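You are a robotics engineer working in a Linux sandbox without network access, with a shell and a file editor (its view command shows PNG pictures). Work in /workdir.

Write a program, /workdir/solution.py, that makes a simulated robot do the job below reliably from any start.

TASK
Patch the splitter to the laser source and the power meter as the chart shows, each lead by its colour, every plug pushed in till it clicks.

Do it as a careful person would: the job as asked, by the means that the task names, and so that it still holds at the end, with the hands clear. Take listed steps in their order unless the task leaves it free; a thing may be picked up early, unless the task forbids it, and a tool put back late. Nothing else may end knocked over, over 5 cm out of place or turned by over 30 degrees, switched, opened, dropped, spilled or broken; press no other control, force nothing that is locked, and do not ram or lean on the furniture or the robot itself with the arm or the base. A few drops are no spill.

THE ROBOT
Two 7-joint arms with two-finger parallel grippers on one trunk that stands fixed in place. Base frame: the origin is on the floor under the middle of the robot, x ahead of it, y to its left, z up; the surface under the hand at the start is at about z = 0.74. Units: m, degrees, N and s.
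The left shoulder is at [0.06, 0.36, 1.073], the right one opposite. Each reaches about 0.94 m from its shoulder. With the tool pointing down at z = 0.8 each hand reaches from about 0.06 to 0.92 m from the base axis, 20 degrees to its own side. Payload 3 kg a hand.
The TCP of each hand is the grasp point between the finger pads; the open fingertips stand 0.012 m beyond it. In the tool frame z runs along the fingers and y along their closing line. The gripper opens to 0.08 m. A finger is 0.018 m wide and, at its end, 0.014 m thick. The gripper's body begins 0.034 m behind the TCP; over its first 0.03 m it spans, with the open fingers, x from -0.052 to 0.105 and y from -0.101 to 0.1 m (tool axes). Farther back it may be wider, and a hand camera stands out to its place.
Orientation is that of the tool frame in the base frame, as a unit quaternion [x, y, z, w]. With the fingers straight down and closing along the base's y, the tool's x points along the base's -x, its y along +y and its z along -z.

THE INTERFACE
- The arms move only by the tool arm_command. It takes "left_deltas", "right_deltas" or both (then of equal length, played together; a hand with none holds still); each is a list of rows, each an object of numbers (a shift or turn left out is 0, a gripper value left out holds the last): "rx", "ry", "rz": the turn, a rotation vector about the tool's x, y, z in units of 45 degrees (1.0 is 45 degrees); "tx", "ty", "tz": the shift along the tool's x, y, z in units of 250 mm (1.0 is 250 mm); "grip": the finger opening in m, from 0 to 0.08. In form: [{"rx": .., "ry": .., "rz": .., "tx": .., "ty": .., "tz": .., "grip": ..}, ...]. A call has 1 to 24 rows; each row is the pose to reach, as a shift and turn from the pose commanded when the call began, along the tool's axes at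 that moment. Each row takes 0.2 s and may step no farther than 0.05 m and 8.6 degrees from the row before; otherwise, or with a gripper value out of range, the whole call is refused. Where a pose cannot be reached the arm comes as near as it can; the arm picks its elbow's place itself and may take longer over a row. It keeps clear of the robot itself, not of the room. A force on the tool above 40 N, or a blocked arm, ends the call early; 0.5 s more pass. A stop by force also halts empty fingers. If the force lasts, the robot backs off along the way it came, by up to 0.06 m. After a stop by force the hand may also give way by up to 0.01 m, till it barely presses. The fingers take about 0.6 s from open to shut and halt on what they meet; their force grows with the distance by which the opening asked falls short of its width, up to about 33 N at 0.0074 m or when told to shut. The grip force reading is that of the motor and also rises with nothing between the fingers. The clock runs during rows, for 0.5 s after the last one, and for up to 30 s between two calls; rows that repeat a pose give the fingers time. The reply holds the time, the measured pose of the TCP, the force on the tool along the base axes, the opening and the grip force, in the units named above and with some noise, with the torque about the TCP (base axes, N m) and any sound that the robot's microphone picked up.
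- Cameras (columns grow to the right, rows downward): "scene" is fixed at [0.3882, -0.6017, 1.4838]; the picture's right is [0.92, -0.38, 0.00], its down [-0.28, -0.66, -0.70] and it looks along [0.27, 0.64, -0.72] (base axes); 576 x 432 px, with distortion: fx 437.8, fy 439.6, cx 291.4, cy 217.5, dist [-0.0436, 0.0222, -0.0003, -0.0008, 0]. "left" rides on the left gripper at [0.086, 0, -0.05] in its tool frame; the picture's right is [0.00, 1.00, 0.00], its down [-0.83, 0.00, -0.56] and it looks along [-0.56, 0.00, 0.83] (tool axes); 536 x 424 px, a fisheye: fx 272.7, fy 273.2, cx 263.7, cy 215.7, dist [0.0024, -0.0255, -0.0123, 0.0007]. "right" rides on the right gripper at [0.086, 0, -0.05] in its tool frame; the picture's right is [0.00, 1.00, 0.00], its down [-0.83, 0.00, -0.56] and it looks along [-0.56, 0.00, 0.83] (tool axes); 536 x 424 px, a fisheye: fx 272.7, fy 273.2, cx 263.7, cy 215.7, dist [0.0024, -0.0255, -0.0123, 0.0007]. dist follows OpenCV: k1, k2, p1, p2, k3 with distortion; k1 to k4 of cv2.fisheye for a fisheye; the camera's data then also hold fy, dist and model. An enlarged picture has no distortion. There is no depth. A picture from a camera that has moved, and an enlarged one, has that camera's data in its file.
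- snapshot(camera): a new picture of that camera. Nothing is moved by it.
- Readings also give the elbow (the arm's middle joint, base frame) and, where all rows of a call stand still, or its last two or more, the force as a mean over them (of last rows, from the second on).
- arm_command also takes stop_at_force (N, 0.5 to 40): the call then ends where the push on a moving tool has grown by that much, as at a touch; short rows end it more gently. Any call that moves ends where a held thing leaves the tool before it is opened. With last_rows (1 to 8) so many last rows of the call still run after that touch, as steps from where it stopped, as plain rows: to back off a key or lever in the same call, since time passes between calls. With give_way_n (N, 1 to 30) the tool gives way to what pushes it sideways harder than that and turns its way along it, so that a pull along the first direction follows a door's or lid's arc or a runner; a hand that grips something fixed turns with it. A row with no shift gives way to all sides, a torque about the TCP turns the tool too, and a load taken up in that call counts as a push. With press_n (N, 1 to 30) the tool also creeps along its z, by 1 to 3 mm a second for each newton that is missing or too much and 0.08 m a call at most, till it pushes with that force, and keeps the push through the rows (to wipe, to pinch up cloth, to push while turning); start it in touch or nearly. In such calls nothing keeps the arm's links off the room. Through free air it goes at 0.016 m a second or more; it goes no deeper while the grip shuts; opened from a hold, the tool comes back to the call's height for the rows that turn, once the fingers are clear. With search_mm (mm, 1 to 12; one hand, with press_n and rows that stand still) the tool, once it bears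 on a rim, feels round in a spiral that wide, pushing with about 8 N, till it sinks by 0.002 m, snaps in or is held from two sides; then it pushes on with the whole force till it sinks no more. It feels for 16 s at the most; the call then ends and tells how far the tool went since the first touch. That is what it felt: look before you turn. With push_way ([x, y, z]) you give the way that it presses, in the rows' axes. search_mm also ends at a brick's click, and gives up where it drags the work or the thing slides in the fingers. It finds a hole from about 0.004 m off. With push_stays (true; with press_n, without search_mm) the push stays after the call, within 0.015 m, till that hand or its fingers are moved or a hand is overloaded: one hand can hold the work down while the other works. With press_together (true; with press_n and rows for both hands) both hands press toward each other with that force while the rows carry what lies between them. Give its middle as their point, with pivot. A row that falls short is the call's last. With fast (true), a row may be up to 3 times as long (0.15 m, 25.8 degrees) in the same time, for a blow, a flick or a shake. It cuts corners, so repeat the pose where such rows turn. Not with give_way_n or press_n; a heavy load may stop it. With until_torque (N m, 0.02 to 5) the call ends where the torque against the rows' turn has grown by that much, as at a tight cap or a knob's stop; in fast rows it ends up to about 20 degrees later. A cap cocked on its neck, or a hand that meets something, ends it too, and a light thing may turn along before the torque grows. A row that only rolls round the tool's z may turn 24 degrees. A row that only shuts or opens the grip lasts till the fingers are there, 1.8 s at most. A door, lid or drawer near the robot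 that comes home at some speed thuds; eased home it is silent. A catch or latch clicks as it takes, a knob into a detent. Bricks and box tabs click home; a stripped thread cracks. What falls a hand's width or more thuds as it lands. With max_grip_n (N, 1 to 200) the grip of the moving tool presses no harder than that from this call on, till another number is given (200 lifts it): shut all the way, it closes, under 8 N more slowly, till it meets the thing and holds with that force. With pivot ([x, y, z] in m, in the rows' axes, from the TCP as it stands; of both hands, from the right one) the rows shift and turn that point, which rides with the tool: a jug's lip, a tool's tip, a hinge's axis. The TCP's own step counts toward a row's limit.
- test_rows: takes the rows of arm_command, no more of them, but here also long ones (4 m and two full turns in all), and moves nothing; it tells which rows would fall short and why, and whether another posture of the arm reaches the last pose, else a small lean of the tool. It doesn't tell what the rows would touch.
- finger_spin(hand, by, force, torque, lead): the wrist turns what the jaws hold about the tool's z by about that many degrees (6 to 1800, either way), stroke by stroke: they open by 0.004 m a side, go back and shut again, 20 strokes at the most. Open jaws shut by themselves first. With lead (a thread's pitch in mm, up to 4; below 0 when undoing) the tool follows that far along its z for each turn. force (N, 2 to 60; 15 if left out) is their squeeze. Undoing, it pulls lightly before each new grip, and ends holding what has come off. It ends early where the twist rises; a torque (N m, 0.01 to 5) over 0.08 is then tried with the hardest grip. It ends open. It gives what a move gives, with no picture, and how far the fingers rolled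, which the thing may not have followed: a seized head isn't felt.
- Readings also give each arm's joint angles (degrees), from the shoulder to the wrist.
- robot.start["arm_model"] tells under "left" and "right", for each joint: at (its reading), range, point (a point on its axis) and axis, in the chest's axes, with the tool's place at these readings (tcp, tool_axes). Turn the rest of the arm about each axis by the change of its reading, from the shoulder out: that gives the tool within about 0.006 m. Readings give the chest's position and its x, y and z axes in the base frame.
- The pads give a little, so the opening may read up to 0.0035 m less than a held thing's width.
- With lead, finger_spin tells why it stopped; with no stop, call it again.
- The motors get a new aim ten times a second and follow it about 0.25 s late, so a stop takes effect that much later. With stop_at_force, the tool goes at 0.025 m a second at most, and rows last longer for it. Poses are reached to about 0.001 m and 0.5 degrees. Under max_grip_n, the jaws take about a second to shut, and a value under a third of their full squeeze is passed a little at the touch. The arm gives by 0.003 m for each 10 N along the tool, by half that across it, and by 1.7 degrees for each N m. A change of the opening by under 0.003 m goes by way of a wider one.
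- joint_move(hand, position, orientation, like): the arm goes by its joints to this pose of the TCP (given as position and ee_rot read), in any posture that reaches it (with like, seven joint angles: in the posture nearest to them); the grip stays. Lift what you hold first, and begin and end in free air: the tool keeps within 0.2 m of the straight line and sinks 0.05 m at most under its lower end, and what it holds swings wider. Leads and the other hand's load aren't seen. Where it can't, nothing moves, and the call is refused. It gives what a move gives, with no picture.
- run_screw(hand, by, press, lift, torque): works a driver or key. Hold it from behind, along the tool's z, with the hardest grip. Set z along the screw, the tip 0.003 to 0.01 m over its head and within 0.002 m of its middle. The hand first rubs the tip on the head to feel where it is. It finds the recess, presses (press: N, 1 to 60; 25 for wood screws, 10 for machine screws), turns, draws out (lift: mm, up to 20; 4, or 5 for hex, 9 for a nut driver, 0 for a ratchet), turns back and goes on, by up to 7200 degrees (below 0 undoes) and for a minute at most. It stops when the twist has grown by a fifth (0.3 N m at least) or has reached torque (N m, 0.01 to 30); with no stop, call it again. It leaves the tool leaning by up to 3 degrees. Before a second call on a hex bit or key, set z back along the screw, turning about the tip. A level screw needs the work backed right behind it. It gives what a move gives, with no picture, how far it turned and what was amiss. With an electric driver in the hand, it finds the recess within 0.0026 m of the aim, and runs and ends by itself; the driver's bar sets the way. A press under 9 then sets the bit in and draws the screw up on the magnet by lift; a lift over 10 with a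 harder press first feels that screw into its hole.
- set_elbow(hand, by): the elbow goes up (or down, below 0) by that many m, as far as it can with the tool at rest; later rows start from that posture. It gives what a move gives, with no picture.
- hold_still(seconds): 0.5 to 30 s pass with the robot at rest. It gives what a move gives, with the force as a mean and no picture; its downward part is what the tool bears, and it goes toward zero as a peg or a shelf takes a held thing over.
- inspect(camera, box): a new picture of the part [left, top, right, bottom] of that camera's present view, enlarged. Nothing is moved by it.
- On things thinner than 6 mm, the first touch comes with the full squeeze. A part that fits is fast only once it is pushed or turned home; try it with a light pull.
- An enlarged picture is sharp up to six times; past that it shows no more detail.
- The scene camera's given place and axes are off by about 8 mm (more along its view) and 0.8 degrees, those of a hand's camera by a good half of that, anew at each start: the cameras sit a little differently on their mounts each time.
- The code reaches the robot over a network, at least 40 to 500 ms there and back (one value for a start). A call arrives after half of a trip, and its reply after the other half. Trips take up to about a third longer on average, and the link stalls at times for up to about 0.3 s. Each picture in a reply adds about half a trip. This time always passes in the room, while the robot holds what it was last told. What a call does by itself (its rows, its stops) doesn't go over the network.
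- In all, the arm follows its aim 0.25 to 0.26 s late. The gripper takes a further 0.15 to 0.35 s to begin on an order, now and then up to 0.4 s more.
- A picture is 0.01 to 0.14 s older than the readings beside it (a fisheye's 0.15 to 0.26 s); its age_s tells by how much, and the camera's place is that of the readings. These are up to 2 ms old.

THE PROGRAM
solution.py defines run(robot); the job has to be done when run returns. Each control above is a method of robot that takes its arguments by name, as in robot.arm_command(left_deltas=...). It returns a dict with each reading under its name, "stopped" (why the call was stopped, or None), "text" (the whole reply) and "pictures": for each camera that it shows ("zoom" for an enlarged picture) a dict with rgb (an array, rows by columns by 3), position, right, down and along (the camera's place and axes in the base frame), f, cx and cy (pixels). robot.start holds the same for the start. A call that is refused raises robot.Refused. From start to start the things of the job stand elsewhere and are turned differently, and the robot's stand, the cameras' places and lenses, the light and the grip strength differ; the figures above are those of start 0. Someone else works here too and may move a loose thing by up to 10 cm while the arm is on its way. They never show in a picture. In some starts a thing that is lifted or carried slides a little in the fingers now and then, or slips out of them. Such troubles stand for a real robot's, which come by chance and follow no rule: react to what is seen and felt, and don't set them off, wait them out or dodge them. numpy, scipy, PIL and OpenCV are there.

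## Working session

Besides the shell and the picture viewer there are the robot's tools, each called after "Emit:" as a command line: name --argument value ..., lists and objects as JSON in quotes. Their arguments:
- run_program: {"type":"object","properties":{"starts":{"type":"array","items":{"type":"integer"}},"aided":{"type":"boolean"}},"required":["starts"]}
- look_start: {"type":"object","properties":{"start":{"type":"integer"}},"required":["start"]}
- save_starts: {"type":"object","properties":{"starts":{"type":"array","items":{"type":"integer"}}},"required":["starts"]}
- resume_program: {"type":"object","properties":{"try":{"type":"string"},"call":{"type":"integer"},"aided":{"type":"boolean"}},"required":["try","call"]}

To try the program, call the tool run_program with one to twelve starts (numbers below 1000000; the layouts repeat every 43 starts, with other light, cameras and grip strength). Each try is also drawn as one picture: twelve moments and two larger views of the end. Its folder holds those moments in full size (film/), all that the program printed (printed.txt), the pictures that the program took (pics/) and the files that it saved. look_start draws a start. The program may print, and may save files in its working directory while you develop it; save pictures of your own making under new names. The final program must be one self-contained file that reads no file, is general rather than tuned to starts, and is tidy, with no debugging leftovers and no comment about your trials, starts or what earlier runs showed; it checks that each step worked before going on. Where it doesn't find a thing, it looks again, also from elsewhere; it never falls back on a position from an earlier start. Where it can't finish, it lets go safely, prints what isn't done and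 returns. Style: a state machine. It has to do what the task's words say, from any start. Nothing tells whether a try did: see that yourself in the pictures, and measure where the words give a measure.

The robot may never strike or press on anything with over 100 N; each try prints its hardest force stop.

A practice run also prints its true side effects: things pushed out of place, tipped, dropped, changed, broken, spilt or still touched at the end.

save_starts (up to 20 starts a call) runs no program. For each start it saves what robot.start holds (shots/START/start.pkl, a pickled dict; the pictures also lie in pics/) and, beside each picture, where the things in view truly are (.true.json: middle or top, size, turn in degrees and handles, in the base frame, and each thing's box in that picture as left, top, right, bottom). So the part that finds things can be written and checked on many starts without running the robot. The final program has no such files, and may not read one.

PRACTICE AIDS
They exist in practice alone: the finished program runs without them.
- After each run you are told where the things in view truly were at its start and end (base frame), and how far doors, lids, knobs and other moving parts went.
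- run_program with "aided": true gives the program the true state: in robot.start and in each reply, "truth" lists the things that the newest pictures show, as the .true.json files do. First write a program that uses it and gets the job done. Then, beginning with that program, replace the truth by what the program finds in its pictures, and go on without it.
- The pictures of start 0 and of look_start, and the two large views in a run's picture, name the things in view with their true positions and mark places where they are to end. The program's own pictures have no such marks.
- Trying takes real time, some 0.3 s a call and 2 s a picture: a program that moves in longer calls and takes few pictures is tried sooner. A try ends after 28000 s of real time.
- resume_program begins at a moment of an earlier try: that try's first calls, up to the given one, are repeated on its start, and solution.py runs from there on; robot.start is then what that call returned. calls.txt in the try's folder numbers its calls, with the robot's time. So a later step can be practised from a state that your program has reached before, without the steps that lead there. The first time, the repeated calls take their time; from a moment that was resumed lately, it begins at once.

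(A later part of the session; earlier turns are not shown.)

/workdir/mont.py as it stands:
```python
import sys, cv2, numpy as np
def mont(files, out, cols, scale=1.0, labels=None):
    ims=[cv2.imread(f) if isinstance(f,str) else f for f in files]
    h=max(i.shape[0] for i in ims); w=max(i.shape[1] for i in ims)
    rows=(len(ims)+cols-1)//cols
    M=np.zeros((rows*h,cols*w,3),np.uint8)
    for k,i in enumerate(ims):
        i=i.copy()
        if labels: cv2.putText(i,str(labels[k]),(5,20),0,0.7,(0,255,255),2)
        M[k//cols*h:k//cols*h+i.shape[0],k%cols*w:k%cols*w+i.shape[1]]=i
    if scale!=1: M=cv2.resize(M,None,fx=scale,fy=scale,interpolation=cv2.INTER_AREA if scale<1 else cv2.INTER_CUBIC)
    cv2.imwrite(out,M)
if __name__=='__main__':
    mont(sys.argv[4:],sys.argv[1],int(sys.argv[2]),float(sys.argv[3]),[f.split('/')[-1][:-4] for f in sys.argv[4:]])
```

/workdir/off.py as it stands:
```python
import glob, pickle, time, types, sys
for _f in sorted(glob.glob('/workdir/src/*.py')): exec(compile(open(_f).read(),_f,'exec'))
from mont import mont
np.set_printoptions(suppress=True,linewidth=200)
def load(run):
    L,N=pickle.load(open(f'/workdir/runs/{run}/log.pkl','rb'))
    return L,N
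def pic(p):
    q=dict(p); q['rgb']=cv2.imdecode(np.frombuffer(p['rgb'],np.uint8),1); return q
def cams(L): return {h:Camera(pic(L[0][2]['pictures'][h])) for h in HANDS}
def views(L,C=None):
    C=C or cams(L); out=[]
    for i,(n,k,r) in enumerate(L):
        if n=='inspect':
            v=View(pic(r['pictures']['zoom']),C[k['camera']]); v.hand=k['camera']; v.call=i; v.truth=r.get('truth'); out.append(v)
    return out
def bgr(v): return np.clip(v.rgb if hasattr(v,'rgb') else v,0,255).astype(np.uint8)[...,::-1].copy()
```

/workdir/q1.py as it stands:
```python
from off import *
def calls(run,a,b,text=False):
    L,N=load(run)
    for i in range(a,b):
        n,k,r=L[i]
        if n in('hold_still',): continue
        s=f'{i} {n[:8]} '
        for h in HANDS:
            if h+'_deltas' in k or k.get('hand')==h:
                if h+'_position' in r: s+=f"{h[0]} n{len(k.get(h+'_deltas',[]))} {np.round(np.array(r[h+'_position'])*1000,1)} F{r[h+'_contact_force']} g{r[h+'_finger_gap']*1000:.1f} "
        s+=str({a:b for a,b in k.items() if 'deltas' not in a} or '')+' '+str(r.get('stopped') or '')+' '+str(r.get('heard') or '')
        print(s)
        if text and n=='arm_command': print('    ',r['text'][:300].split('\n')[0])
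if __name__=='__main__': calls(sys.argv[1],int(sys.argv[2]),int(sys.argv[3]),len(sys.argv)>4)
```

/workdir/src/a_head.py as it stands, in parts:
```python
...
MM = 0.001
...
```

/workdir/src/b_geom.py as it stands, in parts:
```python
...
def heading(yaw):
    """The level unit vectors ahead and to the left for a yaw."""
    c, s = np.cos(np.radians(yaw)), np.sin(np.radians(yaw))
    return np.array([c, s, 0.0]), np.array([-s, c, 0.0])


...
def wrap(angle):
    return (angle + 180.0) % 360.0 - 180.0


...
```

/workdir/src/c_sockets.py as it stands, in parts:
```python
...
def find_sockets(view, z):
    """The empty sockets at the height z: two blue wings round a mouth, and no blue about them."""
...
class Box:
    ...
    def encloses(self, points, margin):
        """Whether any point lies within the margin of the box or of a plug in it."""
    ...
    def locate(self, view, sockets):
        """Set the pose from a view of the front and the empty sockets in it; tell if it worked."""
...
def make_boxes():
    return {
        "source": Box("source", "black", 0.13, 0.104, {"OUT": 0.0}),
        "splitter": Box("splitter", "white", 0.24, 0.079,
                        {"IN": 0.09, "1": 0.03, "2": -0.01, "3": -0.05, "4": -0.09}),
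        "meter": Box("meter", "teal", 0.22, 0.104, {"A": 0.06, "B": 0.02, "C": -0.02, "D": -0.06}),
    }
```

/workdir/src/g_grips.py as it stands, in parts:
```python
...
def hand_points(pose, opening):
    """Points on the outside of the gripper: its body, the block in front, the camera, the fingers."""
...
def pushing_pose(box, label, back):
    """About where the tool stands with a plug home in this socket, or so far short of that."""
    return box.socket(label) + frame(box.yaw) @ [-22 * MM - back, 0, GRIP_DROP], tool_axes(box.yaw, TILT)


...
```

View /workdir/runs/014_start1/film/08_541s.png

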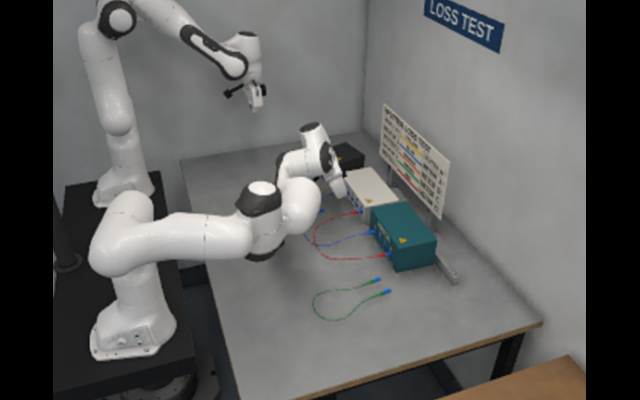

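```bash
cd /workdir && python - <<'E'
from off import *
L,N=load('014_start1')
print(L[387][2]['text'])
print({k:v for k,v in L[387][2].items() if k not in('text','pictures','truth')})
for i in range(355,372):
    n,k,r=L[i]
    if n=='test_rows': print(i,list(k),r['text'])
for j in L[0][2]['arm_model']['right']['joints'] if 'joints' in L[0][2]['arm_model']['right'] else [L[0][2]['arm_model']['right']]: print(j)
for run in ('014_start1','014_start4'):
    L,N=load(run)
    for n in N:
        if n['kind']=='push':
            r=[x[2] for x in L[:n['call']+1] if 'left_position' in x[2]][-1]
            h=[m for m in N if m['kind']=='task' and m['call']<n['call']][-1]['hand']
            print(run,n['label'],h,n['next'][:3],np.round(r[h+'_position'],3),r[h+'_joint angles'],r[h+'_elbow'])
E
```

```text
time_s: 507.6
left_position: [0.5503, 0.4197, 0.9901]
left_ee_rot: [0.001, 1.0, 0.0, 0.001]
left_contact_force: [0.3, 0.1, 0.0]
left_torque: [-0.01, 0.0, 0.03]
left_finger_gap: 0.018
left_grip_force: 0.1
left_joint angles: [-0.3, -3.1, -6.7, 135.2, -0.5, 47.8, -6.8]
left_elbow: [0.1241, 0.3697, 1.3934]
right_position: [0.745, 0.0107, 0.8192]
right_ee_rot: [-0.002, 0.984, 0.0, 0.178]
right_contact_force: [0.4, -1.4, 0.4]
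right_torque: [-0.02, 0.01, 0.0]
right_finger_gap: 0.0081
right_grip_force: 21.6
right_joint angles: [163.9, -98.6, -90.3, 77.7, -116.7, 78.5, 63.8]
right_elbow: [0.383, -0.3681, 1.0248]
right hand out of reach, approached as far as the arm can: row 1 (row 1: joint 1, 2 at its end (1 is at the shoulder); short by 0.003 m and 0.0 degrees)
right joints allow a turn about the tool's z of: [50.0, -270.0]
chest position: [0.0, -0.0001, 1.073]
chest axes: [[1.0, 0.0, 0.0], [0.0, 1.0, 0.0], [0.0, 0.0, 1.0]]
stops so far: 2, the hardest at 40 N
{'stopped': None, 'time_s': 507.6, 'left_position': [0.5503, 0.4197, 0.9901], 'left_ee_rot': [0.001, 1.0, 0.0, 0.001], 'left_contact_force': [0.3, 0.1, 0.0], 'left_torque': [-0.01, 0.0, 0.03], 'left_finger_gap': 0.018, 'left_grip_force': 0.1, 'left_joint angles': [-0.3, -3.1, -6.7, 135.2, -0.5, 47.8, -6.8], 'left_elbow': [0.1241, 0.3697, 1.3934], 'right_position': [0.745, 0.0107, 0.8192], 'right_ee_rot': [-0.002, 0.984, 0.0, 0.178], 'right_contact_force': [0.4, -1.4, 0.4], 'right_torque': [-0.02, 0.01, 0.0], 'right_finger_gap': 0.0081, 'right_grip_force': 21.6, 'right_joint angles': [163.9, -98.6, -90.3, 77.7, -116.7, 78.5, 63.8], 'right_elbow': [0.383, -0.3681, 1.0248], 'right hand out of reach, approached as far as the arm can': 'row 1 (row 1: joint 1, 2 at its end (1 is at the shoulder); short by 0.003 m and 0.0 degrees)', "right joints allow a turn about the tool's z of": [50.0, -270.0], 'chest position': [0.0, -0.0001, 1.073], 'chest axes': [[1.0, 0.0, 0.0], [0.0, 1.0, 0.0], [0.0, 0.0, 1.0]], 'stops so far': '2, the hardest at 40 N'}
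358 ['right_deltas'] every row is in reach
359 ['left_deltas'] every row is in reach
360 ['right_deltas'] every row is in reach
364 ['right_deltas'] every row is in reach
{'at': [1.43, -17.32, 4.5, 136.47, 1.53, 60.8, 4.96], 'range': [[-164.0, 164.0], [-99.0, 99.0], [-164.0, 164.0], [6.0, 174.0], [-164.0, 164.0], [-33.0, 179.0], [-209.0, 119.0]], 'point': [[0.06, -0.36, 0.0], [0.06, -0.36, 0.0], [-0.0341, -0.3624, 0.3017], [0.0443, -0.3539, 0.3262], [0.4181, -0.3191, 0.2108], [0.4181, -0.3191, 0.2108], [0.5058, -0.3115, 0.1039]], 'axis': [[0.0, 0.0, 1.0], [-0.025, 0.9997, 0.0], [-0.2976, -0.0074, 0.9547], [-0.0999, 0.9947, -0.0234], [0.8697, 0.0758, -0.4878], [-0.0869, 0.9962, 0.0], [0.0, 0.0, -1.0]], 'slides': [False, False, False, False, False, False, False], 'tcp': [0.5058, -0.3115, 0.0039], 'tool_axes': [[-1.0, -0.0004, 0.0], [-0.0004, 1.0, 0.0], [0.0, 0.0, -1.0]]}
014_start1 A right REL [ 0.771 -0.213  0.794] [150.3, -64.1, -129.6, 91.7, -79.9, 42.0, 59.9] [0.3585, -0.4554, 1.1621]
014_start1 D right REL [ 0.766 -0.334  0.794] [134.1, -66.5, -124.3, 96.7, -84.6, 41.5, 51.0] [0.3247, -0.5348, 1.1559]
014_start1 IN left ALI [0.746 0.085 0.794] [14.1, 49.6, 7.9, 92.5, -34.7, 21.6, 48.8] [0.3393, 0.2775, 1.2186]
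014_start1 IN left ALI [0.747 0.086 0.793] [14.6, 49.7, 7.4, 92.4, -34.1, 21.3, 48.3] [0.3419, 0.2759, 1.2161]
014_start1 IN left ALI [0.748 0.085 0.792] [15.1, 50.0, 7.1, 91.8, -32.9, 22.3, 47.8] [0.3422, 0.2769, 1.2146]
014_start1 IN left REL [0.774 0.085 0.794] [14.4, 53.6, 8.0, 84.7, -30.7, 25.7, 44.2] [0.3537, 0.2727, 1.1947]
014_start1 4 right REL [ 0.772 -0.094  0.794] [159.6, -74.2, -120.9, 81.6, -87.3, 52.4, 62.5] [0.3822, -0.4032, 1.1191]
014_start1 1 right ALI [0.743 0.01  0.818] [163.2, -97.3, -92.0, 78.6, -115.2, 76.9, 64.7] [0.3822, -0.3723, 1.0295]
014_start1 1 right ALI [0.744 0.009 0.817] [163.4, -97.4, -92.0, 78.2, -115.4, 77.0, 65.6] [0.383, -0.3738, 1.0287]
014_start1 1 right ALI [0.743 0.011 0.814] [163.2, -97.4, -92.5, 78.4, -115.2, 76.1, 65.5] [0.3815, -0.3707, 1.0291]
014_start1 1 right ALI [0.744 0.01  0.815] [163.3, -97.3, -92.4, 78.3, -115.1, 76.1, 65.4] [0.3807, -0.371, 1.0289]
014_start1 1 right ALI [0.744 0.011 0.814] [163.3, -97.4, -92.4, 78.1, -114.6, 75.7, 65.7] [0.3828, -0.3713, 1.0317]
014_start1 OUT left ALI [0.731 0.188 0.794] [16.8, 43.0, -3.1, 104.2, -21.3, 16.9, 46.2] [0.3242, 0.2849, 1.2466]
014_start1 OUT left REL [0.758 0.194 0.794] [15.0, 46.2, -2.0, 98.1, -19.9, 19.5, 43.3] [0.3347, 0.2911, 1.2338]
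014_start1 3 right REL [ 0.772 -0.054  0.793] [161.7, -85.2, -108.5, 74.9, -96.0, 64.2, 60.7] [0.3845, -0.3841, 1.0739]
014_start1 C right REL [ 0.765 -0.294  0.795] [132.0, -76.6, -113.6, 95.9, -94.2, 52.7, 51.3] [0.3274, -0.5451, 1.1145]
014_start4 D right REL [ 0.768 -0.324  0.794] [33.3, 51.8, -31.2, 98.4, 58.4, 23.5, -40.8] [0.3263, -0.2345, 1.2154]
014_start4 4 right ALI [ 0.745 -0.096  0.793] [56.4, 59.0, -38.4, 92.1, 49.3, 26.0, -5.1] [0.2726, -0.1353, 1.1818]
014_start4 4 right REL [ 0.773 -0.095  0.794] [52.2, 62.1, -37.8, 84.2, 46.2, 30.0, -2.5] [0.2908, -0.1457, 1.1637]
014_start4 B right REL [ 0.766 -0.241  0.794] [38.5, 52.0, -29.3, 97.6, 48.8, 21.3, -24.5] [0.3135, -0.2061, 1.2111]
014_start4 2 left REL [ 0.767 -0.015  0.794] [25.6, 60.1, 4.3, 71.5, -23.9, 32.6, 45.5] [0.3394, 0.2184, 1.1604]
014_start4 1 right REL [0.777 0.025 0.793] [53.9, 71.8, -39.2, 63.9, 38.3, 39.5, 15.8] [0.2916, -0.1332, 1.1136]
014_start4 IN left ALI [0.743 0.086 0.792] [22.0, 48.7, -0.6, 94.1, -21.2, 19.4, 40.3] [0.3318, 0.2511, 1.2192]
014_start4 IN left ALI [0.744 0.086 0.791] [22.1, 49.1, -0.8, 93.7, -20.6, 19.5, 39.9] [0.3322, 0.2498, 1.2172]
014_start4 IN left ALI [0.746 0.084 0.79 ] [21.6, 49.6, 0.2, 92.4, -19.5, 21.3, 38.2] [0.3307, 0.2511, 1.2124]
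014_start4 IN left REL [0.774 0.086 0.792] [19.9, 53.6, 1.7, 83.8, -17.6, 26.9, 34.8] [0.3457, 0.2529, 1.1945]
014_start4 OUT left REL [0.761 0.198 0.794] [10.5, 46.4, 2.0, 98.8, -18.9, 16.6, 28.3] [0.339, 0.3053, 1.2308]
014_start4 C right REL [ 0.763 -0.282  0.79 ] [135.5, -69.5, -122.3, 98.0, -94.6, 39.2, 53.5] [0.3312, -0.5257, 1.1404]
```

```bash
cd /workdir && python - <<'E'
from off import *
for run in ('014_start1','014_start4'):
    L,N=load(run); last=None; lastj={}
    for i,(n,k,r) in enumerate(L):
        s=r.get('stops so far')
        if s!=last and s: print(run,i,n,s,r['stopped'],{a:b for a,b in k.items() if 'deltas' not in a}, [a for a in k if 'deltas' in a], r['left_position'],r['right_position'],r['left_contact_force'],r['right_contact_force']); last=s
        for key in r:
            if 'out of reach' in key and not (370<i<530 and run=='014_start1'): print('   ',run,i,key[:20],r[key][:140])
L,N=load('014_start1')
for i,(n,k,r) in enumerate(L[:110]):
    if n=='arm_command' and 'right_deltas' in k and len(k['right_deltas'])>3 or i==0: print(i,r['right_position'],r['right_joint angles'],r['left_position'],r['left_joint angles'])
E
```

```text
014_start1 91 arm_command 1, the hardest at 40 N stopped in row 4 (left hand): the force on the tool passed its limit at 40 N (the readings are from after the stop); the commanded pose is now the measured one {'stop_at_force': 20} ['left_deltas'] [0.7719, 0.1521, 0.799] [0.5493, -0.4196, 0.9902] [-0.7, -0.1, 0.4] [0.2, -0.5, 0.0]
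014_start1 172 arm_command 2, the hardest at 40 N stopped in row 5 (left hand): the force on the tool passed its limit at 40 N (the readings are from after the stop); the commanded pose is now the measured one {'stop_at_force': 20} ['left_deltas'] [0.7781, 0.1476, 0.7992] [0.5496, -0.4214, 0.9897] [-3.8, 0.7, -0.5] [-0.6, -0.9, 0.1]
014_start4 90 arm_command 1, the hardest at 40 N stopped in row 5 (right hand): the force on the tool passed its limit at 40 N (the readings are from after the stop); the commanded pose is now the measured one {'stop_at_force': 20} ['right_deltas'] [0.5486, 0.4205, 0.9884] [0.7661, -0.1695, 0.7988] [0.3, 0.8, -0.1] [-1.0, 0.3, 0.1]
014_start4 108 arm_command 2, the hardest at 40 N stopped in row 5 (right hand): the force on the tool passed its limit at 40 N (the readings are from after the stop); the commanded pose is now the measured one {'stop_at_force': 20} ['right_deltas'] [0.5542, 0.4204, 0.994] [0.7666, -0.1658, 0.7995] [0.8, -0.4, 0.6] [0.3, 0.0, -0.2]
0 [0.5059, -0.3113, 1.0768] [1.4, -17.3, 4.5, 136.5, 1.5, 60.8, 5.0] [0.6548, 0.1401, 1.1054] [16.2, 14.0, 4.7, 95.1, -1.2, 71.0, 21.1]
1 [0.5597, -0.2195, 0.9801] [1.6, -3.6, 14.1, 144.3, -12.6, 20.5, 26.8] [0.5598, 0.1394, 0.9797] [18.8, 0.9, 5.1, 138.1, -20.2, 24.0, 41.2]
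5 [0.7334, -0.3056, 0.8786] [-3.7, 35.3, 9.5, 97.7, -7.5, 47.4, 8.9] [0.7323, 0.0303, 0.8796] [20.0, 48.9, 8.7, 73.5, -7.7, 58.1, 30.0]
9 [0.7131, -0.3083, 0.8751] [8.5, 30.0, -3.3, 109.2, -9.6, 34.2, 53.7] [0.7117, 0.0281, 0.8764] [12.3, 42.1, 17.0, 90.9, -13.9, 39.3, -5.6]
13 [0.7167, -0.2901, 0.8842] [-23.4, 32.7, 28.5, 111.0, 13.3, 29.6, -9.2] [0.7143, 0.0448, 0.8849] [33.5, 45.6, -3.7, 79.0, -24.6, 60.4, 42.0]
17 [0.7129, -0.3002, 0.8752] [-17.6, 32.0, 23.0, 110.0, -10.4, 32.6, -30.4] [0.7106, 0.0351, 0.8755] [31.4, 42.6, -4.1, 86.1, -8.6, 48.0, 74.0]
21 [0.6724, -0.3048, 0.8898] [34.4, 24.5, -31.3, 124.6, -62.4, 12.4, 61.6] [0.6704, 0.0307, 0.8896] [18.7, 32.8, 6.8, 117.5, -18.6, -6.7, 48.5]
25 [0.7014, -0.3046, 0.8657] [-4.0, 28.0, 7.5, 120.1, -19.4, 12.8, 20.3] [0.6988, 0.0305, 0.8663] [27.3, 37.8, 0.3, 100.6, -21.8, 25.2, 45.9]
29 [0.5793, -0.1262, 0.9806] [105.4, 42.5, -82.1, 147.1, -17.5, -23.0, 63.7] [0.6797, 0.202, 0.9005] [11.3, 22.9, 2.3, 121.3, -18.2, 17.0, 29.9]
34 [0.5862, -0.2606, 0.9898] [113.6, -18.3, -100.3, 126.0, -22.6, 52.9, 26.9] [0.5865, 0.1802, 0.99] [7.6, 7.0, 11.5, 122.5, -1.9, 50.8, 20.1]
43 [0.6404, -0.2036, 0.8767] [147.6, -43.8, -125.7, 105.1, -38.1, 63.6, 27.5] [0.5499, 0.4198, 0.9895] [-5.6, -3.0, -1.3, 135.2, -0.2, 47.9, -6.9]
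47 [0.5928, -0.2154, 0.864] [142.3, -27.5, -133.5, 132.9, -69.1, 17.8, 56.1] [0.5499, 0.4197, 0.9896] [-5.6, -3.1, -1.3, 135.2, -0.3, 47.9, -6.8]
48 [0.6263, -0.2092, 0.7702] [142.4, -51.5, -132.8, 119.4, -93.8, 28.1, 68.0] [0.5499, 0.4197, 0.9895] [-5.6, -3.1, -1.3, 135.2, -0.3, 47.9, -6.8]
49 [0.6328, -0.2067, 0.7547] [141.4, -56.3, -131.4, 117.0, -96.5, 30.7, 67.7] [0.5499, 0.4197, 0.9895] [-5.6, -3.1, -1.3, 135.2, -0.3, 47.9, -6.8]
53 [0.632, -0.207, 0.8461] [133.5, -46.4, -121.1, 123.3, -82.6, 33.0, 59.1] [0.5499, 0.4198, 0.9895] [-5.6, -3.1, -1.3, 135.2, -0.3, 47.9, -6.8]
56 [0.7016, -0.2106, 0.8466] [141.4, -51.7, -124.1, 109.7, -79.5, 40.5, 65.8] [0.5498, 0.4198, 0.9896] [-5.6, -3.1, -1.3, 135.2, -0.3, 47.9, -6.8]
59 [0.7406, -0.2325, 0.83] [143.2, -57.2, -126.2, 101.7, -79.2, 41.3, 60.9] [0.5499, 0.4196, 0.9896] [-5.5, -3.1, -1.3, 135.2, -0.3, 47.9, -6.8]
63 [0.7468, -0.2126, 0.7944] [148.4, -61.1, -129.8, 97.4, -81.4, 40.1, 63.2] [0.5499, 0.4196, 0.9896] [-5.5, -3.1, -1.3, 135.2, -0.3, 47.9, -6.8]
69 [0.7644, -0.2133, 0.7941] [149.8, -63.3, -129.7, 93.3, -80.4, 41.4, 60.9] [0.5499, 0.4197, 0.9895] [-5.5, -3.1, -1.3, 135.2, -0.3, 47.9, -6.8]
75 [0.7434, -0.212, 0.8743] [143.3, -54.3, -122.2, 101.6, -75.3, 45.1, 60.0] [0.55, 0.4196, 0.9895] [-5.5, -3.1, -1.3, 135.2, -0.3, 47.9, -6.8]
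79 [0.5862, -0.2601, 0.9895] [109.7, -41.2, -91.0, 123.9, -47.0, 64.3, 43.1] [0.5849, 0.1794, 0.9891] [7.8, 6.9, 11.4, 122.8, -2.0, 50.6, 20.3]
88 [0.5492, -0.4198, 0.9901] [82.7, -45.4, -82.8, 131.7, -50.5, 66.0, 28.9] [0.7408, 0.146, 0.879] [22.9, 35.2, -6.8, 106.1, -31.4, 15.7, 55.1]
97 [0.5853, -0.2605, 0.9917] [109.3, -40.1, -90.8, 124.1, -45.9, 63.9, 42.5] [0.5868, 0.1809, 0.9902] [2.7, 6.9, 16.4, 122.8, -2.5, 50.4, 20.3]
106 [0.7117, -0.1371, 0.8785] [158.5, -62.6, -119.4, 79.2, -49.9, 78.4, 32.7] [0.5502, 0.4198, 0.9896] [-10.2, -3.1, 3.2, 135.4, 0.3, 47.6, -7.1]
```

```bash
cd /workdir && ls shots | tr '\n' ' '; ls shots/0 shots/0/pics; python -c "
import json
d=json.load(open('shots/0/pics/000_scene.true.json'))
for t in (d if isinstance(d,list) else d['things']): print(t)
" | cut -c1-420; python q1.py 014_start4 88 96;python q1.py 014_start4 106 114;python q1.py 014_start4 124 132
```

```text
0 1 10 11 12 13 14 15 16 17 18 19 2 20 21 22 23 24 25 26 27 28 29 3 30 31 32 33 34 35 36 37 38 39 4 5 6 7 8 9 shots/0:
pics
start.pkl

shots/0/pics:
000_left.json
000_left.png
000_left.true.json
000_right.json
000_right.png
000_right.true.json
000_scene.json
000_scene.png
000_scene.true.json
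{'name': 'yellow test lead', 'centre': [0.589, 0.356, 0.742], 'corners': [[0.512, 0.348, 0.741], [0.671, 0.29, 0.744], [0.693, 0.342, 0.744], [0.55, 0.422, 0.741]], 'top_z': 0.744, 'box': [197, 136, 264, 164]}
{'name': 'yellow plug', 'centre': [0.716, 0.332, 0.744], 'size': [0.009, 0.007, 0.057], 'yaw': -113.0, 'tilt': 90, 'foot_top_z': [0.74, 0.747], 'box': [264, 141, 275, 145]}
{'name': 'yellow plug', 'centre': [0.694, 0.281, 0.744], 'size': [0.009, 0.007, 0.057], 'yaw': -113.0, 'tilt': 90, 'foot_top_z': [0.74, 0.747], 'box': [263, 154, 285, 158]}
{'name': 'blue test lead', 'centre': [0.593, -0.173, 0.744], 'corners': [[0.515, -0.168, 0.742], [0.553, -0.242, 0.745], [0.696, -0.142, 0.744], [0.666, -0.094, 0.744]], 'top_z': 0.749, 'box': [268, 263, 346, 341]}
{'name': 'blue plug', 'centre': [0.687, -0.081, 0.744], 'size': [0.009, 0.007, 0.057], 'yaw': -58.0, 'tilt': 90, 'foot_top_z': [0.74, 0.747], 'box': [323, 245, 338, 265]}
{'name': 'blue plug', 'centre': [0.717, -0.129, 0.744], 'size': [0.009, 0.007, 0.057], 'yaw': -58.0, 'tilt': 90, 'foot_top_z': [0.74, 0.747], 'box': [345, 257, 361, 277]}
{'name': 'orange test lead', 'centre': [0.567, 0.121, 0.742], 'corners': [[0.499, 0.158, 0.741], [0.513, 0.069, 0.741], [0.671, 0.108, 0.744], [0.663, 0.163, 0.744]], 'top_z': 0.744, 'box': [213, 186, 289, 231]}
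{'name': 'orange plug', 'centre': [0.688, 0.167, 0.744], 'size': [0.009, 0.007, 0.057], 'yaw': -82.0, 'tilt': 90, 'foot_top_z': [0.74, 0.747], 'box': [277, 177, 298, 188]}
{'name': 'orange plug', 'centre': [0.695, 0.111, 0.744], 'size': [0.009, 0.007, 0.057], 'yaw': -82.0, 'tilt': 90, 'foot_top_z': [0.74, 0.747], 'box': [288, 190, 310, 201]}
{'name': 'green test lead', 'centre': [0.504, -0.294, 0.742], 'corners': [[0.429, -0.278, 0.741], [0.467, -0.361, 0.741], [0.608, -0.278, 0.744], [0.585, -0.227, 0.744]], 'top_z': 0.744, 'box': [243, 328, 337, 422]}
{'name': 'green plug', 'centre': [0.607, -0.216, 0.744], 'size': [0.009, 0.007, 0.057], 'yaw': -66.0, 'tilt': 90, 'foot_top_z': [0.74, 0.747], 'box': [313, 308, 334, 329]}
{'name': 'green plug', 'centre': [0.63, -0.267, 0.744], 'size': [0.009, 0.007, 0.057], 'yaw': -66.0, 'tilt': 90, 'foot_top_z': [0.74, 0.747], 'box': [336, 325, 357, 349]}
{'name': 'red test lead', 'centre': [0.57, -0.013, 0.742], 'corners': [[0.498, 0.01, 0.741], [0.517, -0.071, 0.741], [0.676, -0.008, 0.744], [0.658, 0.045, 0.744]], 'top_z': 0.744, 'box': [232, 219, 310, 277]}
{'name': 'red plug', 'centre': [0.681, 0.052, 0.744], 'size': [0.009, 0.007, 0.057], 'yaw': -72.0, 'tilt': 90, 'foot_top_z': [0.74, 0.747], 'box': [294, 207, 313, 221]}
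{'name': 'red plug', 'centre': [0.699, -0.001, 0.744], 'size': [0.009, 0.007, 0.057], 'yaw': -72.0, 'tilt': 90, 'foot_top_z': [0.74, 0.747], 'box': [310, 220, 329, 234]}
{'name': 'power meter', 'centre': [0.84, -0.161, 0.792], 'size': [0.22, 0.13, 0.104], 'yaw': -91.0, 'tilt': 0, 'foot_top_z': [0.74, 0.844], 'box': [360, 186, 483, 312]}
88 arm_comm r n10 [ 746.  -172.6  799.9] F[0.1, -0.5, 0.5] g2.4 {'stop_at_force': 6}  
89 arm_comm r n16 [ 763.6 -169.6  801.2] F[-0.5, -0.1, -0.7] g2.4 {'stop_at_force': 3} stopped in row 11 (right hand): the force on the tool changed by as much as was asked; the commanded pose now lies on the row's line, as far along as the tool got 
90 arm_comm r n8 [ 766.1 -169.5  798.8] F[-1.0, 0.3, 0.1] g2.4 {'stop_at_force': 20} stopped in row 5 (right hand): the force on the tool passed its limit at 40 N (the readings are from after the stop); the commanded pose is now the measured one 
91 arm_comm r n3 [ 736.  -171.   798.8] F[-0.3, 0.2, 0.4] g2.4   
92 arm_comm r n6 [ 700.1 -175.9  870.7] F[-0.7, 0.6, 0.0] g2.4   
93 arm_comm r n4 [ 687.2 -267.3  890.3] F[0.2, -0.3, 0.4] g2.4   
95 inspect {'camera': 'right', 'box': [135, 200, 395, 272]}  
106 arm_comm r n10 [ 744.5 -168.2  799.2] F[0.2, 0.7, -0.2] g2.9 {'stop_at_force': 6}  
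107 arm_comm r n16 [ 765.7 -166.6  800.5] F[-1.1, -1.0, 0.1] g2.9 {'stop_at_force': 3} stopped in row 12 (right hand): the force on the tool changed by as much as was asked; the commanded pose now lies on the row's line, as far along as the tool got 
108 arm_comm r n8 [ 766.6 -165.8  799.5] F[0.3, 0.0, -0.2] g2.9 {'stop_at_force': 20} stopped in row 5 (right hand): the force on the tool passed its limit at 40 N (the readings are from after the stop); the commanded pose is now the measured one 
109 arm_comm r n3 [ 737.9 -170.   799.9] F[-0.1, 0.1, 0.0] g2.9   
110 arm_comm r n6 [ 698.2 -173.8  870.9] F[-0.4, 0.1, -0.1] g2.9   
111 arm_comm r n4 [ 683.8 -266.3  891.5] F[-0.6, 0.0, 0.5] g2.9   
113 inspect {'camera': 'right', 'box': [139, 201, 395, 273]}  
124 arm_comm r n10 [ 749.  -173.9  799. ] F[0.7, 0.7, 0.6] g3.7 {'stop_at_force': 6}  
125 arm_comm r n16 [ 767.2 -171.5  798.2] F[0.2, -0.5, -0.6] g3.7 {'stop_at_force': 3} stopped in row 11 (right hand): the force on the tool changed by as much as was asked; the commanded pose now lies on the row's line, as far along as the tool got 
126 arm_comm r n6 [ 769.6 -171.8  797.4] F[-0.2, -0.1, -0.7] g3.7 {'stop_at_force': 20} stopped in row 5 (right hand): the force on the tool changed by as much as was asked; the commanded pose now lies on the row's line, as far along as the tool got 
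127 arm_comm r n3 [ 737.7 -174.2  797. ] F[-0.5, -0.4, 0.0] g3.7   
128 arm_comm r n6 [ 701.4 -177.3  870.7] F[1.1, 0.1, -0.1] g3.7   
129 arm_comm r n4 [ 685.6 -266.6  888.2] F[-0.5, -0.7, 0.2] g3.7   
131 inspect {'camera': 'right', 'box': [136, 203, 395, 275]}  
```

```bash
cd /workdir && cat > q2.py <<'E'
from off import *
import json
def things(s):
    out={}
    for c in ('scene','left','right'):
        d=json.load(open(f'shots/{s}/pics/000_{c}.true.json'))
        for t in (d if isinstance(d,list) else d['things']): out[t['name']]=t
    return out
def true_boxes(T):
    B=make_boxes()
    for n,b in B.items():
        t=[v for k,v in T.items() if n in k and 'size' in v and v['size'][0]>0.1]
        if not t: return None
        t=t[0]; b.yaw=wrap(2*(t['yaw']+90))/2; b.depth=t['size'][1]
        b.middle=np.array([*t['centre'][:2],0.782])-heading(b.yaw)[0]*(t['size'][1]/2+0.002); b.t=t
    return B
if __name__=='__main__':
    T=things(4); 
    for k,v in T.items():
        if 'plug' not in k and 'lead' not in k: print(str(v)[:260])
    for s in range(40):
        B=true_boxes(things(s))
        if not B: print(s,'?'); continue
        line=f'{s:2d} '+' '.join(f"{b.middle[0]*1000:.0f}/{b.yaw:+.0f}" for b in B.values())+' | '
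        for b in B.values():
            for l in b.offsets:
                for o in B.values():
                    if o is b: continue
                    backs=np.arange(-15,40)*MM
                    clear=[not o.encloses(hand_points(pushing_pose(b,l,k),0.009),0) for k in backs]
                    v=backs[np.argmax(clear) if any(clear) else -1]
                    if v>-0.006: line+=f'{l}:{v*1000:.0f} '
        print(line)
E
python q2.py
```

```text
{'name': 'power meter', 'centre': [0.85, -0.257, 0.792], 'size': [0.22, 0.13, 0.104], 'yaw': -85.0, 'tilt': 0, 'foot_top_z': [0.74, 0.844], 'box': [212, 257, 371, 354]}
0 ?
1 ?
2 ?
3 ?
4 ?
5 ?
6 ?
7 ?
8 ?
9 ?
10 ?
11 ?
12 ?
13 ?
14 ?
15 ?
16 ?
17 ?
18 ?
19 ?
20 ?
21 ?
22 ?
23 ?
24 ?
25 ?
26 ?
27 ?
28 ?
29 ?
30 ?
31 ?
32 ?
33 ?
34 ?
35 ?
36 ?
37 ?
38 ?
39 ?
```

```bash
cd /workdir && python - <<'E'
from off import *
import json,collections
L,N=load('014_start4')
names=collections.Counter()
for n,k,r in L:
    for t in r.get('truth') or []:
        if t['name'] not in names and 'plug' not in t['name'] and 'lead' not in t['name']: print(t)
        names[t['name']]+=1
print(names)
E
cat stats.py | head -40
```

```text
{'name': 'power meter', 'centre': [0.85, -0.257, 0.792], 'size': [0.22, 0.13, 0.104], 'yaw': -85.0, 'tilt': 0, 'foot_top_z': [0.74, 0.844]}
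{'name': 'laser source', 'centre': [0.843, 0.2, 0.792], 'size': [0.13, 0.13, 0.104], 'yaw': -93.0, 'tilt': 0, 'foot_top_z': [0.74, 0.844]}
{'name': 'test splitter', 'centre': [0.862, -0.005, 0.779], 'size': [0.24, 0.13, 0.079], 'yaw': -90.0, 'tilt': 0, 'foot_top_z': [0.74, 0.819]}
Counter({'yellow plug': 1504, 'blue plug': 1504, 'orange plug': 1504, 'green plug': 1504, 'red plug': 1504, 'yellow test lead': 752, 'blue test lead': 752, 'orange test lead': 752, 'green test lead': 752, 'red test lead': 752, 'laser source': 290, 'test splitter': 236, 'power meter': 226})
import json, numpy as np, pickle
for s in range(40):
    T={}
    for c in ('scene','left','right'):
        for t in json.load(open(f'shots/{s}/pics/000_{c}.true.json'))['things']:
            T[(t['name'],tuple(t['centre']))]=t
    d=pickle.load(open(f'shots/{s}/start.pkl','rb'))
    out=f'{s:2d} '
    for k,t in sorted(T.items()):
        if 'plug' in t['name']: out+=f"{t['name'][0]}({t['centre'][0]*1000:.0f},{t['centre'][1]*1000:.0f},{t['yaw']+90:.0f}{'' if t['tilt']==90 else ',t'+str(t['tilt'])}) "
        elif 'lead' not in t['name']: out+=f"[{t['name'][:5]} {t['centre']} {t['yaw']}] "
    print(out, d['chest position'])
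```

```bash
cd /workdir && cat > q2.py <<'E'
from off import *
import json,os
def things(run):
    out={}
    L=pickle.load(open(f'/workdir/runs/{run}/log.pkl','rb')); L=L[0] if isinstance(L,tuple) else L
    for n,k,r in L:
        for t in r.get('truth') or []: out.setdefault(t['name'],t)
    return out
def true_boxes(T):
    B=make_boxes()
    for n,b in B.items():
        t=[v for k,v in T.items() if n in k and 'size' in v and v['size'][0]>0.1]
        if not t: return None
        t=t[0]; b.yaw=wrap(2*(t['yaw']+90))/2; b.depth=t['size'][1]
        b.middle=np.array([*t['centre'][:2],0.782])-heading(b.yaw)[0]*(t['size'][1]/2+0.002); b.t=t
    return B
if __name__=='__main__':
    for s in sorted(os.listdir('runs')):
        if not s.startswith('009'): continue
        B=true_boxes(things(s))
        if not B: print(s,'?'); continue
        line=f'{s} '+' '.join(f"{b.middle[0]*1000:.0f},{b.middle[1]*1000:.0f}/{b.yaw:+.0f}(r{(b.middle+heading(b.yaw)[0]*0.132)[0]*1000+abs(np.sin(np.radians(b.yaw)))*b.width*500:.0f})" for b in B.values())+' | '
        for b in B.values():
            for l in b.offsets:
                for o in B.values():
                    if o is b: continue
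                    backs=np.arange(-15,40)*MM
                    clear=[not o.encloses(hand_points(pushing_pose(b,l,k),0.009),0) for k in backs]
                    v=backs[np.argmax(clear) if any(clear) else -1]
                    if v>-0.008: line+=f'{l}:{v*1000:.0f} '
        print(line)
E
python q2.py; python - <<'E'
from off import *
import json
for s in range(40):
    T={}
    for c in ('scene','left','right'):
        for t in json.load(open(f'shots/{s}/pics/000_{c}.true.json'))['things']:
            if 'plug' not in t['name'] and 'lead' not in t['name']: T[t['name']]=t
    print(s,[(k[-5:],v['centre'][:2],v['yaw']) for k,v in T.items()],end='; ')
E
```

```text
009_start1 ?
009_start10 ?
009_start15 ?
009_start21 ?
009_start26 ?
009_start29 ?
009_start3 ?
009_start37 ?
009_start39 ?
009_start4 ?
009_start5 ?
009_start8 ?
0 [('meter', [0.84, -0.161], -91.0)]; 1 [('ource', [0.841, 0.215], -80.0)]; 2 [('ource', [0.838, 0.147], -88.0)]; 3 [('meter', [0.83, -0.27], -93.0)]; 4 [('meter', [0.85, -0.257], -85.0)]; 5 [('ource', [0.846, 0.222], -83.0)]; 6 [('ource', [0.854, 0.154], -90.0)]; 7 [('meter', [0.844, -0.322], -91.0)]; 8 [('ource', [0.855, 0.317], -91.0)]; 9 [('ource', [0.837, 0.222], -86.0)]; 10 [('ource', [0.849, 0.214], -84.0)]; 11 [('meter', [0.838, -0.27], -86.0)]; 12 [('ource', [0.841, 0.158], -92.0)]; 13 [('meter', [0.856, -0.169], -90.0)]; 14 [('meter', [0.862, -0.22], -90.0)]; 15 [('ource', [0.851, 0.163], -79.0)]; 16 [('ource', [0.845, 0.2], -85.0)]; 17 [('ource', [0.858, 0.15], -88.0)]; 18 [('meter', [0.841, -0.169], -85.0)]; 19 [('ource', [0.846, 0.163], -84.0)]; 20 [('meter', [0.849, -0.181], -97.0)]; 21 [('meter', [0.839, -0.269], -91.0)]; 22 [('meter', [0.859, -0.161], -89.0)]; 23 [('ource', [0.838, 0.307], -97.0)]; 24 [('ource', [0.843, 0.266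], -78.0)]; 25 [('ource', [0.838, 0.205], -99.0)]; 26 [('meter', [0.862, -0.22], -90.0)]; 27 [('meter', [0.836, -0.169], -93.0)]; 28 [('meter', [0.846, -0.16], -84.0)]; 29 [('ource', [0.843, 0.205], -88.0)]; 30 [('ource', [0.836, 0.225], -82.0)]; 31 [('ource', [0.836, 0.146], -89.0)]; 32 [('meter', [0.83, -0.276], -93.0)]; 33 [('meter', [0.848, -0.163], -87.0)]; 34 [('meter', [0.851, -0.261], -86.0)]; 35 [('ource', [0.863, 0.302], -90.0)]; 36 [('ource', [0.828, 0.211], -85.0)]; 37 [('ource', [0.862, 0.26], -90.0)]; 38 [('meter', [0.831, -0.164], -88.0)]; 39 [('meter', [0.838, -0.251], -91.0)]; 
```

```bash
cd /workdir && cat t4.py | head -40; python - <<'E'
import pickle
L=pickle.load(open('/workdir/runs/009_start1/log.pkl','rb'))
print(type(L),len(L))
L0=L[0] if isinstance(L,tuple) else L
print([(n,list(r)[-1]) for n,k,r in L0][:40]); print(L0[1][2].get('truth'))
E
ls runs/009_start1; cat runs/009_start1/printed.txt | head
```

```text
from off import *
L,N=load(sys.argv[1]); C=cams(L); V=views(L,C); B=make_boxes()
for h,n in (('left','splitter'),('right','meter')):
    vs=[v for v in V[3:15] if v.hand==h]; b=B[n]; t=time.time()
    r=fit_mount(C[h],vs,b); print(h,r*1000,time.time()-t)
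    for v in vs:
        v.remount(C[h].error); f=b.measure(v,C[h].socket_z,8*MM)
        print({k:tuple(((v.project(s.centre)-v.project(b.socket(k)))/v.pixels_per_m(s.centre)*1000).round(2).tolist()) for k,s in f.items()})
mont([bgr(v) for v in V[3:15] if v.hand=='left'],'tmp/a.png',3,0.7)
mont([bgr(v) for v in V[15:]],'tmp/b.png',3,1)
<class 'tuple'> 2
[('start', 'arm_model'), ('arm_command', 'pictures'), ('inspect', 'pictures'), ('inspect', 'pictures')]
[{'name': 'yellow test lead', 'centre': [0.501, 0.208, 0.742], 'corners': [[0.437, 0.25, 0.741], [0.443, 0.16, 0.741], [0.604, 0.187, 0.744], [0.601, 0.243, 0.744]], 'top_z': 0.744}, {'name': 'yellow plug', 'centre': [0.625, 0.244, 0.744], 'size': [0.009, 0.007, 0.057], 'yaw': -86.0, 'tilt': 90, 'foot_top_z': [0.74, 0.747]}, {'name': 'yellow plug', 'centre': [0.629, 0.188, 0.744], 'size': [0.009, 0.007, 0.057], 'yaw': -86.0, 'tilt': 90, 'foot_top_z': [0.74, 0.747]}, {'name': 'blue test lead', 'centre': [0.507, -0.203, 0.742], 'corners': [[0.438, -0.169, 0.741], [0.455, -0.259, 0.741], [0.612, -0.211, 0.744], [0.602, -0.156, 0.744]], 'top_z': 0.744}, {'name': 'blue plug', 'centre': [0.626, -0.152, 0.744], 'size': [0.009, 0.007, 0.057], 'yaw': -79.0, 'tilt': 90, 'foot_top_z': [0.74, 0.747]}, {'name': 'blue plug', 'centre': [0.637, -0.207, 0.744], 'size': [0.009, 0.007, 0.057], 'yaw': -79.0, 'tilt': 90, 'foot_top_z': [0.74, 0.747]}, {'name': 'orange test lead', 'centre': [0.537, 0.011, 0.742], 'corners': [[0.469, 0.047, 0.741], [0.484, -0.042, 0.741], [0.642, -0.001, 0.744], [0.634, 0.054, 0.744]], 'top_z': 0.744}, {'name': 'orange plug', 'centre': [0.658, 0.058, 0.744], 'size': [0.009, 0.007, 0.057], 'yaw': -81.0, 'tilt': 90, 'foot_top_z': [0.74, 0.747]}, {'name': 'orange plug', 'centre': [0.666, 0.003, 0.744], 'size': [0.009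, 0.007, 0.057], 'yaw': -81.0, 'tilt': 90, 'foot_top_z': [0.74, 0.747]}, {'name': 'green test lead', 'centre': [0.586, -0.437, 0.742], 'corners': [[0.518, -0.401, 0.741], [0.531, -0.491, 0.741], [0.69, -0.451, 0.744], [0.683, -0.395, 0.744]], 'top_z': 0.744}, {'name': 'green plug', 'centre': [0.707, -0.392, 0.744], 'size': [0.009, 0.007, 0.057], 'yaw': -82.0, 'tilt': 90, 'foot_top_z': [0.74, 0.747]}, {'name': 'green plug', 'centre': [0.715, -0.447, 0.744], 'size': [0.009, 0.007, 0.057], 'yaw': -82.0, 'tilt': 90, 'foot_top_z': [0.74, 0.747]}, {'name': 'red test lead', 'centre': [0.576, -0.134, 0.742], 'corners': [[0.506, -0.097, 0.742], [0.522, -0.187, 0.742], [0.681, -0.143, 0.744], [0.673, -0.088, 0.744]], 'top_z': 0.744}, {'name': 'red plug', 'centre': [0.697, -0.084, 0.744], 'size': [0.009, 0.007, 0.057], 'yaw': -82.0, 'tilt': 90, 'foot_top_z': [0.74, 0.747]}, {'name': 'red plug', 'centre': [0.705, -0.139, 0.744], 'size': [0.009, 0.007, 0.057], 'yaw': -82.0, 'tilt': 90, 'foot_top_z': [0.74, 0.747]}, {'name': 'laser source', 'centre': [0.841, 0.215, 0.792], 'size': [0.13, 0.13, 0.104], 'yaw': -80.0, 'tilt': 0, 'foot_top_z': [0.74, 0.844]}]
calls.txt
film
film.png
log.pkl
pics
printed.txt
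solution.py
left 0 source False None 0.0
left 0 splitter False None 0.0
left 0 meter False None 0.0
right 0 source False None 0.0
right 0 splitter False None 0.0
right 0 meter False None 0.0
Traceback (most recent call last):
  File "solution.py", line 522, in run
    try: _run(_L)
         ~~~~^^^^
```

```bash
cd /workdir && cat > q2.py <<'E'
from off import *
import json,os
def seen_boxes(run):
    L,N=load(run); V=views(L); B=make_boxes()
    for v in V[:2]:
        S=find_sockets(v,0.782)
        for b in B.values():
            if b.middle is None: b.locate(v,S)
    T={}
    for n,k,r in L:
        for t in r.get('truth') or []: T.setdefault(t['name'],t)
    for n,b in B.items():
        t=[v for k,v in T.items() if n in k and 'size' in v and v['size'][0]>0.1]
        b.true=bool(t)
        if t:
            t=t[0]; b.yaw=wrap(2*(t['yaw']+90))/2
            b.middle=np.array([*t['centre'][:2],0.782])-heading(b.yaw)[0]*(t['size'][1]/2+0.002)
    return B
if __name__=='__main__':
    for s in sorted(os.listdir('runs')):
        if not s.startswith('009'): continue
        B={k:b for k,b in seen_boxes(s).items() if b.middle is not None}
        line=f'{s[9:]:3s} '+' '.join(f"{b.middle[0]*1000:.0f},{b.middle[1]*1000:.0f}/{b.yaw:+.0f}{'T' if b.true else ''}(r{(b.middle+heading(b.yaw)[0]*0.132)[0]*1000+abs(np.sin(np.radians(b.yaw)))*b.width*500:.0f})" for b in B.values())+' | '
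        for b in B.values():
            for l in b.offsets:
                for o in B.values():
                    if o is b: continue
                    backs=np.arange(-15,40)*MM
                    clear=[not o.encloses(hand_points(pushing_pose(b,l,k),0.009),0) for k in backs]
                    v=backs[np.argmax(clear) if any(clear) else -1]
                    if v>-0.008: line+=f'{l}:{v*1000:.0f} '
        print(line)
E
python q2.py
```

```text
1   775,203/+10T(r916) 796,-0/-1(r929) 797,-274/-1(r931) | IN:4 
10  782,207/+6T(r920) 794,-8/+1(r928) 773,-253/-8T(r919) | 3:-7 4:-1 
15  785,150/+11T(r927) 807,-68/+1(r940) 786,-318/+0(r919) | IN:-3 3:7 4:7 
21  777,202/+0(r909) 789,-1/-0(r922) 772,-268/-1T(r906) | IN:-4 4:-3 
26  768,264/+0(r900) 779,54/+4(r919) 795,-220/+0T(r927) | 
29  776,203/+2T(r910) 799,-2/-1(r932) 797,-264/-1(r931) | IN:8 
3   783,215/+0(r915) 752,10/+1(r888) 763,-266/-3T(r901) | 
37  795,260/+0T(r927) 816,39/+1(r949) 790,-225/+1T(r924) | IN:1 4:13 
39  769,202/+0(r901) 785,-10/+0(r917) 771,-250/-1T(r905) | IN:-2 3:-4 4:-3 
4   776,204/-3T(r911) 803,-6/-0(r936) 783,-263/+5T(r924) | IN:14 3:11 4:11 
5   779,214/+7T(r918) 769,-7/-4(r910) 789,-265/+1(r923) | 
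8   788,318/-1T(r921) 775,95/+3(r913) 772,-150/-4T(r912) | 
```

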